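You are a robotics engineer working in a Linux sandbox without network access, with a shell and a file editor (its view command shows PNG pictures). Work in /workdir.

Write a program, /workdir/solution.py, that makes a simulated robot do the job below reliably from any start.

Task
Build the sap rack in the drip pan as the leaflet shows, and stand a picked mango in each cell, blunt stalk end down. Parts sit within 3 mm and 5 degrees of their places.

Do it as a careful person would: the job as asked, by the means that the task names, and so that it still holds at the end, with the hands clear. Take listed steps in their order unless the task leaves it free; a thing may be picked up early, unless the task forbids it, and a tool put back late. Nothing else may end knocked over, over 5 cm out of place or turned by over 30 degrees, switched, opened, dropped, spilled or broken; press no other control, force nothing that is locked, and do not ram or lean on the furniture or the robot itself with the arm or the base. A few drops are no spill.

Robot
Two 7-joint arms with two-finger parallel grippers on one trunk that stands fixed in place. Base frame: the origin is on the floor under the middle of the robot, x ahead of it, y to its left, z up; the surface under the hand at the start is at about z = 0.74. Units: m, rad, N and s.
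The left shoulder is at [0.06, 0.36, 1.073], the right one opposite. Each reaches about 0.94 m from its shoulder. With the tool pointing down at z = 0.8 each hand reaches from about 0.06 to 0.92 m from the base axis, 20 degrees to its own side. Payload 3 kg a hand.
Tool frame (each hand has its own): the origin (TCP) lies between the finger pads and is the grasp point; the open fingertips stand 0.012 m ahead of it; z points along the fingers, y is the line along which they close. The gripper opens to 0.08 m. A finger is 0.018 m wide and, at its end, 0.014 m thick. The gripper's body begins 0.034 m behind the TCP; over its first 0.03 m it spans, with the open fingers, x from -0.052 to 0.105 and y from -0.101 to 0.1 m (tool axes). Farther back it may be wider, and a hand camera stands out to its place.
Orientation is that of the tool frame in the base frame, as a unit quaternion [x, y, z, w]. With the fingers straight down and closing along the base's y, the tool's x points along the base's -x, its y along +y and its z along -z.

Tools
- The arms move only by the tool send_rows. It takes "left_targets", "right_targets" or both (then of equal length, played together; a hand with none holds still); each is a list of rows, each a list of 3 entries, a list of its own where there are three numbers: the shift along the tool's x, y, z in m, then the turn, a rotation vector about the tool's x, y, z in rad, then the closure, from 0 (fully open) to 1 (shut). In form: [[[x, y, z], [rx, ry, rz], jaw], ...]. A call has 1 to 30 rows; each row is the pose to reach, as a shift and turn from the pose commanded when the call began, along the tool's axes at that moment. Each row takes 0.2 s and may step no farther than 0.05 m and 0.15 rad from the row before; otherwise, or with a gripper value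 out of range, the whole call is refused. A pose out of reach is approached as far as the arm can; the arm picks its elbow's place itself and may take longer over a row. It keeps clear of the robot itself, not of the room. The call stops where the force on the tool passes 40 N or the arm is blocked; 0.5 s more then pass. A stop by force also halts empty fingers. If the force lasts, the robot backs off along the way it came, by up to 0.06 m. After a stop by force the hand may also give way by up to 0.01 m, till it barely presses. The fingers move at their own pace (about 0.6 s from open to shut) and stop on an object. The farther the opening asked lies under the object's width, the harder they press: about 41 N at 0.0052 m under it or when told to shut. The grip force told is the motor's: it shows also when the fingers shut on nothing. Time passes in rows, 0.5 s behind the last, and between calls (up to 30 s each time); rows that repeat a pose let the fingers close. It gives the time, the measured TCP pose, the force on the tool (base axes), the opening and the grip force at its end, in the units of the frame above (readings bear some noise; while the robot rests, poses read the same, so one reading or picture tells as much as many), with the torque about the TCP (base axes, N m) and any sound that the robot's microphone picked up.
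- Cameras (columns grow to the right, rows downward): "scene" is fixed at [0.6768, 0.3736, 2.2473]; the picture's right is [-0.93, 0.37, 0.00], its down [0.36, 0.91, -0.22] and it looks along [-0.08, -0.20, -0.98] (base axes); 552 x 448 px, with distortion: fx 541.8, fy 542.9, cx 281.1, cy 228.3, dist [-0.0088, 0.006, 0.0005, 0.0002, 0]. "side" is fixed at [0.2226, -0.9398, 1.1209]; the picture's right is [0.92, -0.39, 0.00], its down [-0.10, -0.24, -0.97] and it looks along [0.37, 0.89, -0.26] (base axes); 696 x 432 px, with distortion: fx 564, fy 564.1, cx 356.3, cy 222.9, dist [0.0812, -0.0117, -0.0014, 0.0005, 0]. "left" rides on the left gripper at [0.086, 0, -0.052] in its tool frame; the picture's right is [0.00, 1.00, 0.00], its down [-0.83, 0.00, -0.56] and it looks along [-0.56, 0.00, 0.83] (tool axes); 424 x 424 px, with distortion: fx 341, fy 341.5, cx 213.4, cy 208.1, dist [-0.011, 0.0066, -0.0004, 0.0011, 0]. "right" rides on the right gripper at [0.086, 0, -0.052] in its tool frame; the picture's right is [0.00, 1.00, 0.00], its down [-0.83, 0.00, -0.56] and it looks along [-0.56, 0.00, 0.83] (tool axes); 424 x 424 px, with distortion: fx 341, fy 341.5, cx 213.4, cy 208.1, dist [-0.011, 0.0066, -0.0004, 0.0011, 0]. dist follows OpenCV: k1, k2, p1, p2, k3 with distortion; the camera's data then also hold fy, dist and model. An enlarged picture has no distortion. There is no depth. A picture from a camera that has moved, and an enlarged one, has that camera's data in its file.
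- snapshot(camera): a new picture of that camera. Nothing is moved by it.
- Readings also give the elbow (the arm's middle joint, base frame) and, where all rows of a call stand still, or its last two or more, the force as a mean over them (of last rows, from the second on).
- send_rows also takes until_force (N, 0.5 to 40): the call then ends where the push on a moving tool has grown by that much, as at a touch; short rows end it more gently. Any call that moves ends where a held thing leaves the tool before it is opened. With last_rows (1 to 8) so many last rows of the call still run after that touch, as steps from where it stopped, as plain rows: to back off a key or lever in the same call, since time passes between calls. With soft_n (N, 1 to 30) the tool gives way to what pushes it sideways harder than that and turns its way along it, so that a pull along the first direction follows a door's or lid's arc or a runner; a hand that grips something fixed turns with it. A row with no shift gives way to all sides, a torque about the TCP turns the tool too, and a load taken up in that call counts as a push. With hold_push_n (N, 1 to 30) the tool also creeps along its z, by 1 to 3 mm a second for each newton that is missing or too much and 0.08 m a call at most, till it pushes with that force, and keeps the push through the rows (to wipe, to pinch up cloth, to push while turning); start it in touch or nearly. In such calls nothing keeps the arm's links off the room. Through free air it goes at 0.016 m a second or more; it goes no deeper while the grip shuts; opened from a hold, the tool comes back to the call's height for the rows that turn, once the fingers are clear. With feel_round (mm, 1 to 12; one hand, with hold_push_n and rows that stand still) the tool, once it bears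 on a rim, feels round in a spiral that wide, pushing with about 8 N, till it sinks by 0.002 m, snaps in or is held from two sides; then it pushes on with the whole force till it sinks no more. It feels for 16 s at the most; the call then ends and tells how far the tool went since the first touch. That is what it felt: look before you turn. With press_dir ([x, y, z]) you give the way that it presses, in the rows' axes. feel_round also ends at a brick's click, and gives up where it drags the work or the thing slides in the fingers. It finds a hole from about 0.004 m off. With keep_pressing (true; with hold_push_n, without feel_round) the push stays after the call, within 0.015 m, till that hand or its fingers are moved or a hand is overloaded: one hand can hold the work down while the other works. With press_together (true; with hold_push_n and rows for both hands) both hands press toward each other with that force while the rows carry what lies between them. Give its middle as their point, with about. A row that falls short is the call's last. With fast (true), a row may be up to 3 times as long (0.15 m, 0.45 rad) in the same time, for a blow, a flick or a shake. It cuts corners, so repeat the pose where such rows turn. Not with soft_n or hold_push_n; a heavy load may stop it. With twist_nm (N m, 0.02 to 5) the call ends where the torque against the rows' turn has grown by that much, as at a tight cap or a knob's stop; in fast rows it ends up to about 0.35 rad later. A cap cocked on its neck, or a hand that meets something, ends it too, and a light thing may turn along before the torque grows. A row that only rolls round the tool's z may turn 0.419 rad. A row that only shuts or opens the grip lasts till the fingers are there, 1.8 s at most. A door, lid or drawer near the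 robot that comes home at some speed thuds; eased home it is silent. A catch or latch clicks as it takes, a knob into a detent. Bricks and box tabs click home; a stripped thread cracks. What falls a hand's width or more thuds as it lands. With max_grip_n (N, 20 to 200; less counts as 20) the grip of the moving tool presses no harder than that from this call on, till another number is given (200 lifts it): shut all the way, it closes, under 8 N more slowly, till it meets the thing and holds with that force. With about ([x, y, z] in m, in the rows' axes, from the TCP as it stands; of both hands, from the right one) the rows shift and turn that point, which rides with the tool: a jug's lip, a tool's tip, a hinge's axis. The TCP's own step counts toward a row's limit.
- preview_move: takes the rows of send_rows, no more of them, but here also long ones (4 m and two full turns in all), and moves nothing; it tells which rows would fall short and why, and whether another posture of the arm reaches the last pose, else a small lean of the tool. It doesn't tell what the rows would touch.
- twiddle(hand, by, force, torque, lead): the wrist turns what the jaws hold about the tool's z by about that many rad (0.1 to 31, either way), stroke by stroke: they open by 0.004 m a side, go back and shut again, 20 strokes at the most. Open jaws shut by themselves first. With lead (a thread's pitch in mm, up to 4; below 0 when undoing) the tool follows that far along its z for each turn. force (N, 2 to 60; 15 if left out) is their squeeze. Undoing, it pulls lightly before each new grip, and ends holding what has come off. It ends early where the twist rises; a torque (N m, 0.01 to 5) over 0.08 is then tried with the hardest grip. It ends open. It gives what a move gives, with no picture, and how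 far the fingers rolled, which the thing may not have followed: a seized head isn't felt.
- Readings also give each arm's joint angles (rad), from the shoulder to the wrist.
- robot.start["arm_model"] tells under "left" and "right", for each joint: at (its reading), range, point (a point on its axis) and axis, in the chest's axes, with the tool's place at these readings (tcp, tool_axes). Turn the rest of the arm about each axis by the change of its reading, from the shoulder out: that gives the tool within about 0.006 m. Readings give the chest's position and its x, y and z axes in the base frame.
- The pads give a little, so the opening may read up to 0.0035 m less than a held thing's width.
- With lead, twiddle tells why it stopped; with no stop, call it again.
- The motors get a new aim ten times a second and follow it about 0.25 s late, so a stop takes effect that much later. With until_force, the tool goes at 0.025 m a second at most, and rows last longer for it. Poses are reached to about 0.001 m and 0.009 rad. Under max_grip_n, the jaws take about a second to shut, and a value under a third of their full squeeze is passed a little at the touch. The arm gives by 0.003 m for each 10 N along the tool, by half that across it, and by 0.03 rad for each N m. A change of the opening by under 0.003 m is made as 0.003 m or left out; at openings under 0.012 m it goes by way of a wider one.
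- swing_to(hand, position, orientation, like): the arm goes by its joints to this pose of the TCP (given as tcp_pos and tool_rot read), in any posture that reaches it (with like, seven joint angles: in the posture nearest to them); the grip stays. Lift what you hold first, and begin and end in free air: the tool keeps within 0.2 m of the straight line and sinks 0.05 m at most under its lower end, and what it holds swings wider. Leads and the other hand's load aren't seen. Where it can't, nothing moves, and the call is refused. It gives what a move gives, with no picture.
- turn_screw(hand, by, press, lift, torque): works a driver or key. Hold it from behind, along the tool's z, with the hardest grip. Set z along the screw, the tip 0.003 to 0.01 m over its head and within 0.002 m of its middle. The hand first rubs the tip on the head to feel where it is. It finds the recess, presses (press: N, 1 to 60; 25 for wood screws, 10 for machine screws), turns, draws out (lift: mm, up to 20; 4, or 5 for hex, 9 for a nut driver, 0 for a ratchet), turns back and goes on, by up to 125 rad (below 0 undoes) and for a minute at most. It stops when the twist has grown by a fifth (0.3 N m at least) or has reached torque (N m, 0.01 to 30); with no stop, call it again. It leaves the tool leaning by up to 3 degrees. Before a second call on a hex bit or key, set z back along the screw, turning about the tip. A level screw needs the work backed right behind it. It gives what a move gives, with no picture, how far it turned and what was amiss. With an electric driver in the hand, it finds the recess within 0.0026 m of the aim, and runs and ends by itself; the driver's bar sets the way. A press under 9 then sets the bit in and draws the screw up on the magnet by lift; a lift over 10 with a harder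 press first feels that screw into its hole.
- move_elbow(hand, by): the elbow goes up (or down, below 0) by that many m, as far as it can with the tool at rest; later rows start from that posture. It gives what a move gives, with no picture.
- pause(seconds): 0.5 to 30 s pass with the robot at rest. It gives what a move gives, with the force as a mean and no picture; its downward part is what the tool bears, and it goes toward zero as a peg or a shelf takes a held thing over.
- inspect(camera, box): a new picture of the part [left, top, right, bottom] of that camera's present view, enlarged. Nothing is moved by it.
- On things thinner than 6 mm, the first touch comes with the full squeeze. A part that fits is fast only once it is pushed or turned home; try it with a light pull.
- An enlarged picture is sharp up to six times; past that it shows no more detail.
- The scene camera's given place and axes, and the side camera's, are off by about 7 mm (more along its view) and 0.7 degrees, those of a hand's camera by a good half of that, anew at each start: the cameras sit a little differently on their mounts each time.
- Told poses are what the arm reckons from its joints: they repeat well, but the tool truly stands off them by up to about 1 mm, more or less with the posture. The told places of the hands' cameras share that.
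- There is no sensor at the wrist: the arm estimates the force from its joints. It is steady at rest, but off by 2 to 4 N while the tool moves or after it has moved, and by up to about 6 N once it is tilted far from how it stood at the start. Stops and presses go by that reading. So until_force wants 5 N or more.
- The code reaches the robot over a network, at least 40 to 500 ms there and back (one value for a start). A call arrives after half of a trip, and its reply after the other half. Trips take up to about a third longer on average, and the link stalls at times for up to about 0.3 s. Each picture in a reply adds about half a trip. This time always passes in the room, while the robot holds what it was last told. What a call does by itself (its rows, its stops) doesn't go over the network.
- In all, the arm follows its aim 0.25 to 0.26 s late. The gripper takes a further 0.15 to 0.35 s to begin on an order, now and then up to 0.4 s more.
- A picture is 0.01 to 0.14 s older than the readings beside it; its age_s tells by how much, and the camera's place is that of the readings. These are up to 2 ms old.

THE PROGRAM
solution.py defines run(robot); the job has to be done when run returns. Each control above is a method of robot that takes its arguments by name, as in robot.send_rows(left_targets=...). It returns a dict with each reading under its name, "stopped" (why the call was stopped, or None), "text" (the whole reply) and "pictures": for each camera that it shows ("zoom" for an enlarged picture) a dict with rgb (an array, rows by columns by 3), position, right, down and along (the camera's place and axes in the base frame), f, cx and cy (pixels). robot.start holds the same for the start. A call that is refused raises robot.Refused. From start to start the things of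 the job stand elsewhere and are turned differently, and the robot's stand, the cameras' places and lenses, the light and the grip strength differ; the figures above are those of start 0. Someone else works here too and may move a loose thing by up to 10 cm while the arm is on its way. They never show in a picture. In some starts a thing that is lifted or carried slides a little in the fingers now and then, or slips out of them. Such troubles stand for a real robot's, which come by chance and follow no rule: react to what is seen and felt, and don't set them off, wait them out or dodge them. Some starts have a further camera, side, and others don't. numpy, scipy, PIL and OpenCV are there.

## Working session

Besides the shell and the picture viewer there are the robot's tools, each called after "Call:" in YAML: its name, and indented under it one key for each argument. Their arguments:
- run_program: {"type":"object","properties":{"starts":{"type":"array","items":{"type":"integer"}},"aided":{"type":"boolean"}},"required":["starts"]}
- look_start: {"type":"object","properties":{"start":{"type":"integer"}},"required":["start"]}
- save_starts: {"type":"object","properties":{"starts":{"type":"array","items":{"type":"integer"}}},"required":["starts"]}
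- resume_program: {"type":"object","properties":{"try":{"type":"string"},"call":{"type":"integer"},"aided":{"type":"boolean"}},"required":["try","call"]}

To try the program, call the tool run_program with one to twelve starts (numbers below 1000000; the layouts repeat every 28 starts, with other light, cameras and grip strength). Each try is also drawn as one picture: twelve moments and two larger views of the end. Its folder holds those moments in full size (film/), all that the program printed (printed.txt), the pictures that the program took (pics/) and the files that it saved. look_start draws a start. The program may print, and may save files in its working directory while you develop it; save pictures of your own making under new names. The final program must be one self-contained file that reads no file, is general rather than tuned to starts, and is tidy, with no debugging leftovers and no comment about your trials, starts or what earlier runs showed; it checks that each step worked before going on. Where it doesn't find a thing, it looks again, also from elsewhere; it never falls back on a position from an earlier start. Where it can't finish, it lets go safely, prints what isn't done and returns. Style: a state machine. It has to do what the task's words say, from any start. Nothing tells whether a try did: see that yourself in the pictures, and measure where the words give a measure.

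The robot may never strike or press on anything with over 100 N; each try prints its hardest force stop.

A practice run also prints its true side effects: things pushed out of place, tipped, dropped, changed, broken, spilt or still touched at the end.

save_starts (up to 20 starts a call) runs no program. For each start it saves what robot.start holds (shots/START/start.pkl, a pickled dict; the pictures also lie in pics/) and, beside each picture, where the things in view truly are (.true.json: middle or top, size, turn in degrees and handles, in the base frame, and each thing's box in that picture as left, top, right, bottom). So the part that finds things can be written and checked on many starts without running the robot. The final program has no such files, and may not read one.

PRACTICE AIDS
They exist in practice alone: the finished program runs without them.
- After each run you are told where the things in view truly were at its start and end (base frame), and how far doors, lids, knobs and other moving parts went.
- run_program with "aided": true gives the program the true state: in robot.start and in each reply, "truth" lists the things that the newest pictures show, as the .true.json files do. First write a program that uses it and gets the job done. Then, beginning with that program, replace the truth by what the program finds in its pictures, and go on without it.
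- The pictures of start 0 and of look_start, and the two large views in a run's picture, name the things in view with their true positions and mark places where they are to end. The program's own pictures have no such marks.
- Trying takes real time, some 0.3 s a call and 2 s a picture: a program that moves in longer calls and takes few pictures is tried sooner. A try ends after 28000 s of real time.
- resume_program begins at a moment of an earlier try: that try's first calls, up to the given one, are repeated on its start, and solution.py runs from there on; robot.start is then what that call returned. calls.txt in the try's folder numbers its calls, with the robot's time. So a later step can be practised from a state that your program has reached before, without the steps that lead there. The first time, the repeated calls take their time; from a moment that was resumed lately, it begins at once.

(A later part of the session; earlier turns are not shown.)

```bash
cd /workdir; wc -l src/*.py; ls runs | tail -20
```

```text
  100 src/a_head.py
  304 src/b_shapes.py
  395 src/c_vision.py
  281 src/d_arm.py
  320 src/e_room.py
  556 src/f_job.py
 1956 total
026_start6
026_start8
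027_start30
027_start31
027_start39
027_start44
027_start6
027_start8
028_start28
028_start29
028_start32
028_start33
028_start34
028_start35
028_start37
028_start40
028_start42
028_start43
028_start45
028_start46
```

```bash
cd /workdir; cat src/a_head.py src/f_job.py
```

```text
"""Build the sap rack in the drip pan and stand a mango in each cell, stalk end down.

The hand cameras measure everything by fitting edge models of the parts to their
pictures. A state machine (Job) takes the parts in the leaflet's order: end plates,
bearer rods, side rails, dividers, mangoes.

Lengths are in metres, except in the drawings of the parts, which are in millimetres.
A pose is a 4 x 4 matrix.
"""
from contextlib import suppress
from copy import copy
from dataclasses import dataclass, replace
from enum import Enum, auto
from functools import cache
from itertools import product

import cv2
import numpy as np
from scipy.interpolate import CubicSpline
from scipy.optimize import linear_sum_assignment
from scipy.spatial.transform import Rotation

MM = 1e-3
DEG = np.pi / 180
TABLE = 0.74
UP = np.array([0.0, 0.0, 1.0])


# ---------------------------------------------------------------- poses

def pose(rotation=np.eye(3), position=(0, 0, 0)):
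    result = np.eye(4)
    result[:3, :3], result[:3, 3] = rotation, position
    return result


def shift(x=0.0, y=0.0, z=0.0):
    return pose(position=(x, y, z))


def turn(x=0.0, y=0.0, z=0.0):
    return pose(Rotation.from_rotvec([x, y, z]).as_matrix())


def level(x, y, z, yaw):
    return shift(x, y, z) @ turn(z=yaw)


def spun(frame, angle):
    """The pose turned about the vertical through its origin."""
    return pose((turn(z=angle) @ frame)[:3, :3], frame[:3, 3])


def inverse(frame):
    return pose(frame[:3, :3].T, -frame[:3, :3].T @ frame[:3, 3])


def from_vector(vector):
    """The pose of a shift and a rotation vector."""
    return shift(*vector[:3]) @ turn(*vector[3:])


def to_vector(frame):
    return np.r_[frame[:3, 3], Rotation.from_matrix(frame[:3, :3]).as_rotvec()]


def gap(first, second):
    """Distance and angle between two poses."""
    vector = to_vector(inverse(first) @ second)
    return np.linalg.norm(vector[:3]), np.linalg.norm(vector[3:])


def apply(frame, points):
    return np.asarray(points) @ frame[:3, :3].T + frame[:3, 3]


def heading(frame):
    return np.arctan2(frame[1, 0], frame[0, 0])


def unit(vectors):
    return vectors / np.maximum(np.linalg.norm(vectors, axis=-1, keepdims=True), 1e-12)


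def ramp(values, zero, one):
    return np.clip((values - zero) / (one - zero), 0, 1)


def grid(*axes):
    return np.array(list(product(*axes)), float)


def span(half, step):
    return np.arange(-round(half / step), round(half / step) + 1) * step


POINT_DOWN = turn(y=np.pi)
HALF_TURN = turn(z=np.pi)


# ---------------------------------------------------------------- the job

SURE, UNSURE, FAINT = 0.45, 0.3, 0.15       # shares of a thing's outline that a fit has confirmed
TOUCH = 8                                   # N
IN_STORE = leeway(2, 0.5, 0.3, 1.5, 0.3, 0.5)
IN_RACK = leeway(2, 2, 3, 2, 2, 2)
IN_SLOTS = leeway(0.01, 0.3, 3, 0.01, 2, 0.1)
LYING = leeway(10, 10, 0.5, 0.2, 0.5, 8)
ANYHOW = leeway(5, 5, 5, 10, 10, 10)
UNMOVED = leeway(1.5, 1.5, 0.4, 0.1, 0.1, 0.4)
IN_HAND = {MANGO: leeway(3, 1, 3, 3, 5, 3), ROD: leeway(2, 0.15, 1, 0.01, 2, 0.2)}
FLAT_IN_HAND = leeway(2, 0.15, 2, 0.3, 2, 0.2)


def seat_of(body):
    """The number of the seat that a thing in the pan's frame sits well in, or None."""
    for seat, frame in enumerate(body.kind.seats):
        middle = body.kind.corners.mean(axis=0)
        off = apply(body.frame, middle) - apply(frame, middle)
        along, across = (body.frame[:3, :2] * frame[:3, :2]).sum(axis=0)
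        if body.kind is MANGO:
            sits = abs(off[:2]).max() < 18 * MM and abs(off[2]) < 12 * MM and along > np.cos(28 * DEG)
        elif body.kind is ROD:
            sits = np.linalg.norm(off) < 4.5 * MM and abs(along) > np.cos(1.4 * DEG)
        else:
            sits = np.linalg.norm(off) < 3 * MM and min(abs(along), abs(across)) > np.cos(4.5 * DEG)
        if sits:
            return seat
    return None


class State(Enum):
    SURVEY = auto()
    CALIBRATE = auto()
    TAKE_STOCK = auto()
    CHOOSE = auto()
    APPROACH = auto()
    GRASP = auto()
    CARRY = auto()
    INSERT = auto()
    RELEASE = auto()
    CHECK = auto()
    INSPECT = auto()
    RECOVER = auto()
    FINISH = auto()
    DONE = auto()


class Job:
    """The state machine. Each state is the method of its name and gives the next state."""
    MOST_SETBACKS, MOST_PLANS = 12, 50

    def __init__(self, robot):
        self.arms = Link(robot).arms
        self.room = Room(self.arms)
        self.plan = self.backdrop = None
        self.views = []
        self.doubtful = []      # loose things that the rack may wall in
        self.amiss = []         # parts that sit badly under others
        self.calibrated = self.watching = False
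        self.setbacks = self.plans = self.failed_inserts = 0

    def run(self):
        state = State.SURVEY
        while state is not State.DONE:
            try:
                state = getattr(self, state.name.lower())()
            except Setback as setback:
                print(f"{state.name.lower()}: {setback}")
                self.setbacks += 1
                state = State.RECOVER if self.setbacks <= self.MOST_SETBACKS else State.FINISH

    @property
    def pan(self):
        return self.room.pan

    @property
    def free_arms(self):
        return [arm for arm in self.arms if not arm.riders]

    def take_turn(self, arm):
        """Get the other arm out of this one's way."""
        self.room.park(arm.other)

    # ------------------------------------------------------------ finding things

    def survey(self):
        """Look the table over from above, from other places after each setback, and find what stands on it."""
        self.views = []
        wander = 0.04 * np.sin(self.setbacks * np.array([2.0, 1.3, 0]))
        spots = [(0.45, 0.36), (0.72, 0.36), (0.72, 0.1), (0.45, 0.1)]
        if len(self.free_arms) == 1:
            spots += [(0.45, -0.16), (0.72, -0.16)]
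        for arm in self.free_arms[::-1]:
            self.take_turn(arm)
            arm.set_opening(arm.WIDE if self.calibrated else arm.HALF_OPEN)
            tools = [arm.aim(turn(y=12 * DEG) @ POINT_DOWN, wander + (x, arm.side * y, TABLE), 0.56) for x, y in spots]
            views = [arm.look() for tool in tools if self.room.visit(arm, [tool])]
            if not views:
                raise Setback(f"the {arm.name} camera can't be brought over the table")
            if not self.calibrated:
                arm.cast = colour_cast([view.picture for view in views])
                for view in views:
                    view.classify()
                find_mount(views)
            self.views += views
        if self.calibrated:
            return State.TAKE_STOCK
        self.room.bodies, table = [], TableMap(self.views)
        for kind in FIXTURES:
            self.find_fixture(kind, table)
        return State.CALIBRATE

    def best_views(self, body):
        def off_centre(view):
            return np.linalg.norm(view.project(body.corners)[0] - view.centre + (0, 40), axis=1).max()

        return sorted(self.views, key=off_centre)[:2]

    def lock_on(self, body, views):
        """Fit a thing that is roughly placed on the table. Its parallel edges can be mistaken for each other."""
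        search(body, nearby(body, 15 * MM, 6 * DEG, 3 * MM), views, self.room.bodies)
        starts = [body.frame @ shift(x * MM) for x in ((0, -6, 6) if body.kind is PAN else (0,))]
        return best_fit(body, ON_TABLE, starts, views, self.room.bodies)

    def find_fixture(self, kind, table):
        body = Body(kind, np.eye(4))
        body.riders = [Body(part, frame, body) for part, frame in STORES.get(kind, ())]
        yaws = np.arange(*{PAN: (0, 180), LEAFLET: (-120, -60)}.get(kind, (0, 360)), 3) * DEG
        results = []
        for x, y, yaw in table.find(*FOOTPRINTS[kind], 3, yaws, apart=0.02):
            body.frame = level(x, y, TABLE, yaw)
            results.append((self.lock_on(body, self.best_views(body)), body.frame))
        share, body.frame = max(results, key=lambda result: result[0], default=(0, body.frame))
        if share < UNSURE:
            raise Setback(f"the {kind.name} was not found")
        self.room.bodies += [body] + body.riders

    def calibrate(self):
        """Find how each camera sits on its hand, from all round the parts that wait near it."""
        stores = self.room.all(STAND) + self.room.all(REST)
        for arm in self.arms:
            self.take_turn(arm)
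            store = max(stores, key=lambda body: arm.side * body.pose[1, 3])
            views = []
            for roll in (-70, 0, 70):
                tools = [arm.aim(turn(z=(roll + extra) * DEG) @ turn(y=12 * DEG) @ POINT_DOWN,
                                 store.pose[:3, 3] + 0.04 * UP, 0.3) for extra in (0, -0.4 * roll)]
                if any(self.room.visit(arm, [tool]) for tool in tools):
                    views.append(arm.look())
            if not views:
                raise Setback(f"the {arm.name} camera can't be brought over the {store.kind.name}")
            for reaches in (COARSE, ROUGH, ROUGH, ROUGH):
                search(store, nearby(store, 8 * MM, 2 * DEG, 2 * MM), views, self.room.bodies)
                if fit({store: ON_TABLE}, views, self.room.bodies, reaches, calibrate=True)[store] > 0.7:
                    break
            views += [view for view in self.views if view.arm is arm]
            shares = fit({store: ON_TABLE, self.pan: ON_TABLE}, views, self.room.bodies, calibrate=True)
            if shares[store] < SURE:
                raise Setback(f"the {arm.name} camera could not be calibrated")
        self.calibrated = True
        return State.TAKE_STOCK

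    def take_stock(self):
        """Find everything in the survey's views: where it was before or, failing that, where it can have got to."""
        room, table = self.room, TableMap(self.views)
        for kind in FIXTURES:
            self.follow_fixture(*room.all(kind))
        rack_views = self.rack_views()
        self.examine_rack(rack_views)
        for body in [body for kind in LEAFLET_ORDER for body in room.loose(kind)]:
            if body.base is None or body.base not in self.arms + [self.pan] and not self.shows_in_slot(body):
                room.forget(body)
        for kind in LEAFLET_ORDER[:-1]:
            for store, frame in room.empty_slots(kind):
                body = Body(kind, frame, store)
                if room.missing(kind) and self.shows_in_slot(body):
                    room.add(body)
        self.find_rods(table)
        self.find_mangoes(table, (0,))
        self.find_in_rack(rack_views)
        self.find_mangoes(table, (0.09, 0.06, 0.03))
        self.doubtful = [body for kind in LEAFLET_ORDER for body in room.loose(kind)]
        return State.CHOOSE

    def follow_fixture(self, body):
        """Find a thing again that may have been pushed aside. An empty store can't be told from the table."""
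        if not body.pieces():
            return
        before = body.frame
        results = [(self.lock_on(body, self.best_views(body)), body.frame)]
        if results[0][0] < SURE:
            body.frame = before
            search(body, nearby(body, 0.13, 45 * DEG, 8 * MM), self.best_views(body), self.room.bodies)
            results.append((self.lock_on(body, self.best_views(body)), body.frame))
        share, body.frame = max(results, key=lambda result: result[0])
        if share < UNSURE:
            body.frame = before
            if body.kind not in STORES:
                raise Setback(f"the {body.kind.name} was not found")

    def shows_in_slot(self, body):
        """Whether the part is seen in its slot of a store, where it may have slid along."""
        views = self.best_views(body)
        return trace(body, IN_STORE, slid(body, body.pose, 45 * MM, 0, 0), views, self.room.bodies) > UNSURE

    def unclaimed(self, places, height):
        """Those places on the table's map that no known thing takes up."""
        return ((x, y, yaw) for x, y, yaw in places
                if distances(np.array([[x, y, TABLE + height]]), 0, self.room.slabs(), floor=0) > 0.01)

    def find_rods(self, table):
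        """Find rods that have rolled off onto the table."""
        places = table.find(*FOOTPRINTS[ROD], 8, np.arange(0, 180, 2) * DEG) if self.room.missing(ROD) else []
        for x, y, yaw in self.unclaimed(places, 7 * MM):
            body = Body(ROD, level(x, y, TABLE + 7 * MM, yaw))
            if self.room.missing(ROD) and self.lock_on(body, self.best_views(body)) > SURE:
                self.room.add(body)

    def find_in_rack(self, views):
        """Find what has fallen into a seat of the step at hand."""
        room = self.room
        for kind in room.steps_left()[:1]:
            for seat in room.free_seats(kind):
                body = Body(kind, kind.seats[seat], self.pan)
                if kind is MANGO and room.missing(kind):
                    best_fit(body, ANYHOW, [goal.frame for goal in room.seat_goals(kind, [seat])[::2]],
                             views, room.bodies)
                if room.missing(kind) and self.review(body, views) > SURE:
                    room.add(body)

    def find_mangoes(self, table, rises):
        """Find the mangoes that lie on the table or, having fallen on something, so far above it."""
        footprint, height = FOOTPRINTS[MANGO]
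        for rise in rises:
            for x, y, yaw in self.unclaimed(table.find(footprint, height + rise, 12, np.arange(0, 180, 10) * DEG),
                                            height + rise):
                if not self.room.missing(MANGO):
                    return
                body = Body(MANGO, shift(z=rise) @ lying_mango(x, y, yaw, False))
                if self.identify(body, self.best_views(body), tilted=rise > 0) > SURE:
                    self.room.add(body)

    def identify(self, mango, views, tilted=False):
        """Find which way round a mango lies, near where it is thought to be. Gives the share."""
        scene, start, starts = self.room.bodies, mango.frame, []
        for end, flipped in product((0, np.pi), (False, True)):
            mango.frame = lying_mango(*start[:2, 3], heading(start) + end, flipped)
            frames, shifts, blur = nearby(mango, 24 * MM, 20 * DEG, 4 * MM)
            if tilted:
                frames = [pose(frame[:3, :3], start[:3, 3]) @ turn(y=pitch)
                          for frame in frames[::2] for pitch in span(75 * DEG, 15 * DEG)]
                shifts = grid(*[span(18 * MM, 6 * MM)] * 3)
            search(mango, (frames, shifts, blur), views, scene)
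            starts.append(mango.frame)
        return best_fit(mango, ANYHOW if tilted else LYING, starts, views, scene)

    def rack_views(self):
        """Close views of the pan, by the hand that is free and nearest, from over each of its long sides."""
        arm = max(self.free_arms, key=lambda arm: arm.side * self.pan.pose[1, 3])
        self.take_turn(arm)
        arm.set_opening(arm.WIDE)
        views = [arm.look() for side in (-1, 1) if self.room.overlook(arm, self.pan, side)]
        if not views:
            raise Setback("no camera can be brought over the rack")
        return views

    def examine_rack(self, views):
        """Measure the pan and what is in it, but for the rods that were seen to go in: they hardly show."""
        room, self.amiss = self.room, []
        if self.lock_on(self.pan, views) < SURE:
            raise Setback("the drip pan is not where it was")
        for body in [body for body in self.pan.riders if body.kind is not ROD or body.seat is None]:
            seat, frame = body.seat, body.frame
            gone = self.review(body, views) < (UNSURE if seat is None else FAINT)
            if seat is not None and room.locked(body.kind):
                if gone or body.seat is None:
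                    self.amiss.append(body)
                body.seat, body.frame = seat, frame
            elif gone:
                room.forget(body)

    def review(self, body, views):
        """Measure a thing in the rack, and give the share. Only a clear sight changes what is thought of it."""
        before = body.frame
        if body.kind is MANGO:
            freedom, places = ANYHOW, leaning(body)
        elif body.kind is ROD:
            freedom, places = IN_SLOTS, slid(body, body.pose, 0, 35 * MM, 13 * DEG)
        else:
            freedom, places = IN_RACK, slid(body, body.pose, 15 * MM, 20 * MM, 9 * DEG)
        share = trace(body, freedom, places, views, self.room.bodies)
        if share > SURE:
            body.seat = seat_of(body)
        else:
            body.frame = before
        if body.seat is not None and body.kind is not MANGO:
            body.frame = body.kind.seats[body.seat]
        return share

    def confirm(self, body, freedom, views):
        """Fit a thing to new pictures; it has to be about where it was thought to be."""
        before = body.frame
        if fit({body: freedom}, views, self.room.bodies)[body] < (UNSURE + SURE) / 2:
            body.frame = before
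            raise Setback(f"the {body.kind.name} is not where it was")
        for view in views:
            view.told = view.tool

    # ------------------------------------------------------------ planning

    def choose(self):
        """Plan the next step of the leaflet; but first move aside what the rack would wall in."""
        room, self.plan = self.room, None
        self.plans += 1
        kinds = room.steps_left()
        if not kinds:
            return State.INSPECT
        if self.plans > self.MOST_PLANS:
            return State.FINISH
        for body in [body for arm in self.arms for body in arm.riders]:
            if body.kind is kinds[0] and self.failed_inserts < 2:
                self.plan = room.next_move(body.kind)
            self.plan = (self.plan or room.detour(body, room.free_seats(body.kind))
                         or room.plan(body, room.spare_places(body)))
            if not self.plan:
                raise Setback(f"there is no way to put the {body.kind.name} down")
            return State.CARRY
        if not room.loose(kinds[0]):
            raise Setback(f"one {kinds[0].name} is missing")
        self.doubtful = [body for body in self.doubtful if body.kind in kinds[1:]
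                         and room.cost_to_seat(body, room.free_seats(body.kind)) > 2 * AWKWARD]
        detours = (room.detour(body, room.free_seats(body.kind)) for body in self.doubtful)
        self.plan = next(filter(None, detours), None) or room.next_move(kinds[0])
        if not self.plan:
            raise Setback(f"there is no way to bring the next {kinds[0].name} to the rack")
        return State.APPROACH

    # ------------------------------------------------------------ taking a thing

    def approach(self):
        """Come down over the thing, measuring it on the way. If it lies otherwise than planned, plan anew."""
        arm, body, grip = self.plan.arm, self.plan.body, self.plan.grip
        planned = body.pose
        self.take_turn(arm)
        arm.set_opening(grip.width + grip.play)
        self.room.travel(arm, self.plan.over_thing)
        for height in (HOVER, 0.05):
            arm.glide(shift(z=height) @ body.pose @ grip.frame)
            self.measure_target(body, [arm.look((body.base or body).corners)])
            distance, angle = gap(planned, body.pose)
            if distance > 10 * MM or angle > 10 * DEG or not arm.reaches(body.pose @ grip.frame):
                arm.glide(shift(z=HOVER - height) @ arm.pose)
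                return State.CHOOSE
        return State.GRASP

    def measure_target(self, body, views):
        scene = self.room.bodies
        if body.base:
            self.confirm(body.base, ON_TABLE, views)
        if body.base and body.base is not self.pan:
            fit({body: IN_STORE}, views, scene, FINE)
        elif body.base and body.kind is ROD:
            return      # from above, it shows no more than the slots tell
        elif body.base or body.pose[2, 3] > TABLE + 0.03:
            self.confirm(body, ANYHOW if body.kind is MANGO else IN_RACK, views)
        else:
            if body.kind is MANGO and fit({body: LYING}, views, scene)[body] < 0.7:
                self.identify(body, views)
            self.confirm(body, LYING, views)

    def grasp(self):
        """Close the fingers on the thing and lift it straight out."""
        arm, body, grip = self.plan.arm, self.plan.body, self.plan.grip
        tool = body.pose @ grip.frame
        arm.settle(shift(z=0.04) @ tool)
        arm.glide(tool, 5 * MM, until_force=TOUCH)
        arm.settle(tool)
        if body.kind is MANGO:
            arm.close_gently(grip.width)
        else:
            arm.set_opening(0, max_grip_n=45)
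        if not arm.holds(body.kind):
            raise Setback(f"the fingers missed the {body.kind.name}")
        body.rebase(arm)
        body.frame, self.failed_inserts = inverse(grip.frame), 0
        arm.glide(shift(z=0.025) @ tool, 5 * MM, until_force=2 * TOUCH)
        arm.glide(shift(z=HOVER) @ tool)
        return State.CARRY

    # ------------------------------------------------------------ placing it

    def tool_at_goal(self, height=0.0):
        return shift(z=height) @ self.plan.goal.pose @ inverse(self.plan.body.frame)

    def look_at_load(self):
        """Pictures of the thing in the hand and of its goal, from that hand and from the watching one."""
        arm, body, goal = self.plan.arm, self.plan.body, self.plan.goal
        views = [arm.look()]
        if self.watching:
            views.append(arm.other.look(np.r_[body.corners, apply(goal.pose, body.kind.corners)], 0.04))
        return views

    def telling(self, views):
        """A rod mirrors what is round it: its outline shows only in how it changes the watcher's picture."""
        if self.plan.body.kind is not ROD:
            return views
        return [view.changes(self.backdrop) for view in views if view.arm is not self.plan.arm]

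    def keep_hold(self):
        arm, body = self.plan.arm, self.plan.body
        if not arm.holds(body.kind):
            raise Setback(f"the {body.kind.name} has slipped out of the fingers")
        if body.kind is MANGO:
            arm.tighten()

    def measure_load(self):
        """Find how the thing lies in the fingers, and where its goal is."""
        arm, body, goal = self.plan.arm, self.plan.body, self.plan.goal
        self.keep_hold()
        views = self.look_at_load()
        if goal.base and goal.base.pieces() and (self.watching or body.kind is not MANGO):
            self.confirm(goal.base, UNMOVED, views)
        views = self.telling(views)
        load = Body(GRIPPED_MANGO if body.kind is MANGO else body.kind, body.frame, arm)
        scene = [other for other in self.room.bodies if other is not body]
        if views and trace(load, IN_HAND.get(body.kind, FLAT_IN_HAND),
                           slid(load, arm.pose, 20 * MM, 15 * MM, 45 * DEG), views, scene) > UNSURE:
            body.frame = load.frame

    def carry(self):
        """Bring the thing over its goal. If it has shifted in the fingers, plan anew."""
        arm, body, goal = self.plan.arm, self.plan.body, self.plan.goal
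        self.keep_hold()
        self.take_turn(arm)
        self.room.travel(arm, self.plan.over_goal)
        arm.glide(self.tool_at_goal(HOVER))
        self.watching = self.room.watch(arm, apply(goal.pose, body.kind.corners).mean(axis=0))
        if body.kind is ROD:
            self.backdrop = self.look_at_load()[-1]
            return State.INSERT
        self.measure_load()
        distance, angle = gap(inverse(body.frame), self.plan.grip.frame)
        return State.CHOOSE if distance > 5 * MM or angle > 5 * DEG else State.INSERT

    def insert(self):
        """Lower the thing into its place; where it lands on an edge, try again a little aside."""
        arm, body, goal = self.plan.arm, self.plan.body, self.plan.goal
        entry = body.kind.entry if goal.base else 20 * MM
        self.failed_inserts += 1
        for aside in (0, 1, -1, 2, -2):
            arm.glide(self.tool_at_goal(entry + 8 * MM))
            self.measure_load()
            place = goal.pose @ shift(aside * MM * (body.kind is not MANGO))
            arm.settle(shift(z=entry + 4 * MM) @ place @ inverse(body.frame))
            way = [place @ step for step in body.kind.way_in if goal.base is self.pan]
            if all(map(self.lower, way + [shift(z=-0.7 * MM) @ place])):
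                return State.RELEASE
            arm.glide(shift(z=0.01) @ arm.pose, 5 * MM)
        raise Setback(f"the {body.kind.name} does not go into its place")

    def lower(self, place):
        """Lead the load to this pose till it meets something. Gives whether it got down far enough."""
        arm, body = self.plan.arm, self.plan.body
        arm.line(place @ inverse(body.frame), 2.5 * MM, until_force=TOUCH)
        short = 16 if self.plan.goal.base is None else 7 if body.kind is MANGO else 2.7
        return body.pose[2, 3] - place[2, 3] < short * MM

    def release(self):
        """Open the fingers and draw them straight up."""
        arm, body, goal = self.plan.arm, self.plan.body, self.plan.goal
        body.rebase(goal.base)
        body.seat = goal.seat
        self.doubtful = [other for other in self.doubtful if other is not body]
        if goal.base and body.kind is not MANGO:
            body.frame = goal.frame
        if goal.base is None:
            body.frame = laid_down(body.frame)
        arm.set_opening(arm.opening + 0.01)
        arm.glide(shift(z=0.04) @ arm.pose, 5 * MM, until_force=TOUCH)
        arm.glide(shift(z=HOVER - 0.04) @ arm.pose)
        return State.CHECK if goal.base is self.pan else State.CHOOSE

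    def check(self):
        """See that the thing sits in its seat. If it sits badly, it counts as loose and is taken again."""
        arm, body = self.plan.arm, self.plan.body
        views = self.look_at_load()
        self.take_turn(arm)
        if self.room.overlook(arm, self.pan):
            views.insert(0, arm.look())
        self.confirm(self.pan, UNMOVED, views)
        views = self.telling(views)
        if views and self.review(body, views) < UNSURE:
            body.seat = None
            raise Setback(f"the {body.kind.name} is not seen in its place")
        return State.CHOOSE

    # ------------------------------------------------------------ trouble and the end

    def inspect(self):
        """See that all still sits as it should."""
        self.examine_rack(self.rack_views())
        if any(self.room.missing(kind) for kind in LEAFLET_ORDER):
            raise Setback("something has left the rack")
        return State.CHOOSE if self.room.steps_left() else State.FINISH

    def recover(self):
        """Back away from the trouble, so as to look at everything anew."""
        if self.plan:
            self.plan.arm.grudges += [(posture, 2) for posture in (self.plan.over_thing, self.plan.over_goal)
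                                      if posture is not None]
            self.plan = None
        for arm in self.arms:
            self.withdraw(arm)
        return State.SURVEY

    def withdraw(self, arm):
        """Forget a load that is gone, let go of anything else, and rise clear of the things."""
        for body in list(arm.riders):
            if not arm.holds(body.kind):
                self.room.forget(body)
        if not arm.riders and arm.squeeze > 1.5:
            arm.set_opening(arm.opening + 0.01)
        rise = TABLE + 0.24 - arm.pose[2, 3]
        if rise > 0.01:
            arm.line(shift(z=min(rise, HOVER)) @ arm.pose, 0.01, until_force=2 * TOUCH)

    def set_down(self, arm, body):
        """Let go of a load once it rests on something: at a spare place, if the arm can get to one."""
        plan = self.room.plan(body, self.room.spare_places(body))
        if plan:
            with suppress(NoWay):
                self.take_turn(arm)
                self.room.travel(arm, plan.over_goal)
        arm.line(shift(z=TABLE - body.corners[:, 2].min()) @ arm.pose, 5 * MM, until_force=TOUCH)
        body.rebase(None)
        self.withdraw(arm)

    def finish(self):
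        """Leave the hands empty and clear, and tell what is not done."""
        for arm in self.arms:
            with suppress(Setback):
                self.withdraw(arm)
                for body in list(arm.riders):
                    self.set_down(arm, body)
        for arm in self.arms:
            with suppress(Setback):
                self.room.park(arm)
        undone = [kind.name for kind in LEAFLET_ORDER for _ in self.room.free_seats(kind)]
        undone += [body.kind.name for body in self.amiss]
        print(f"Not seen in place: {', '.join(undone)}." if undone else "The rack is built and the mangoes stand in it.")
        return State.DONE


def run(robot):
    Job(robot).run()
```

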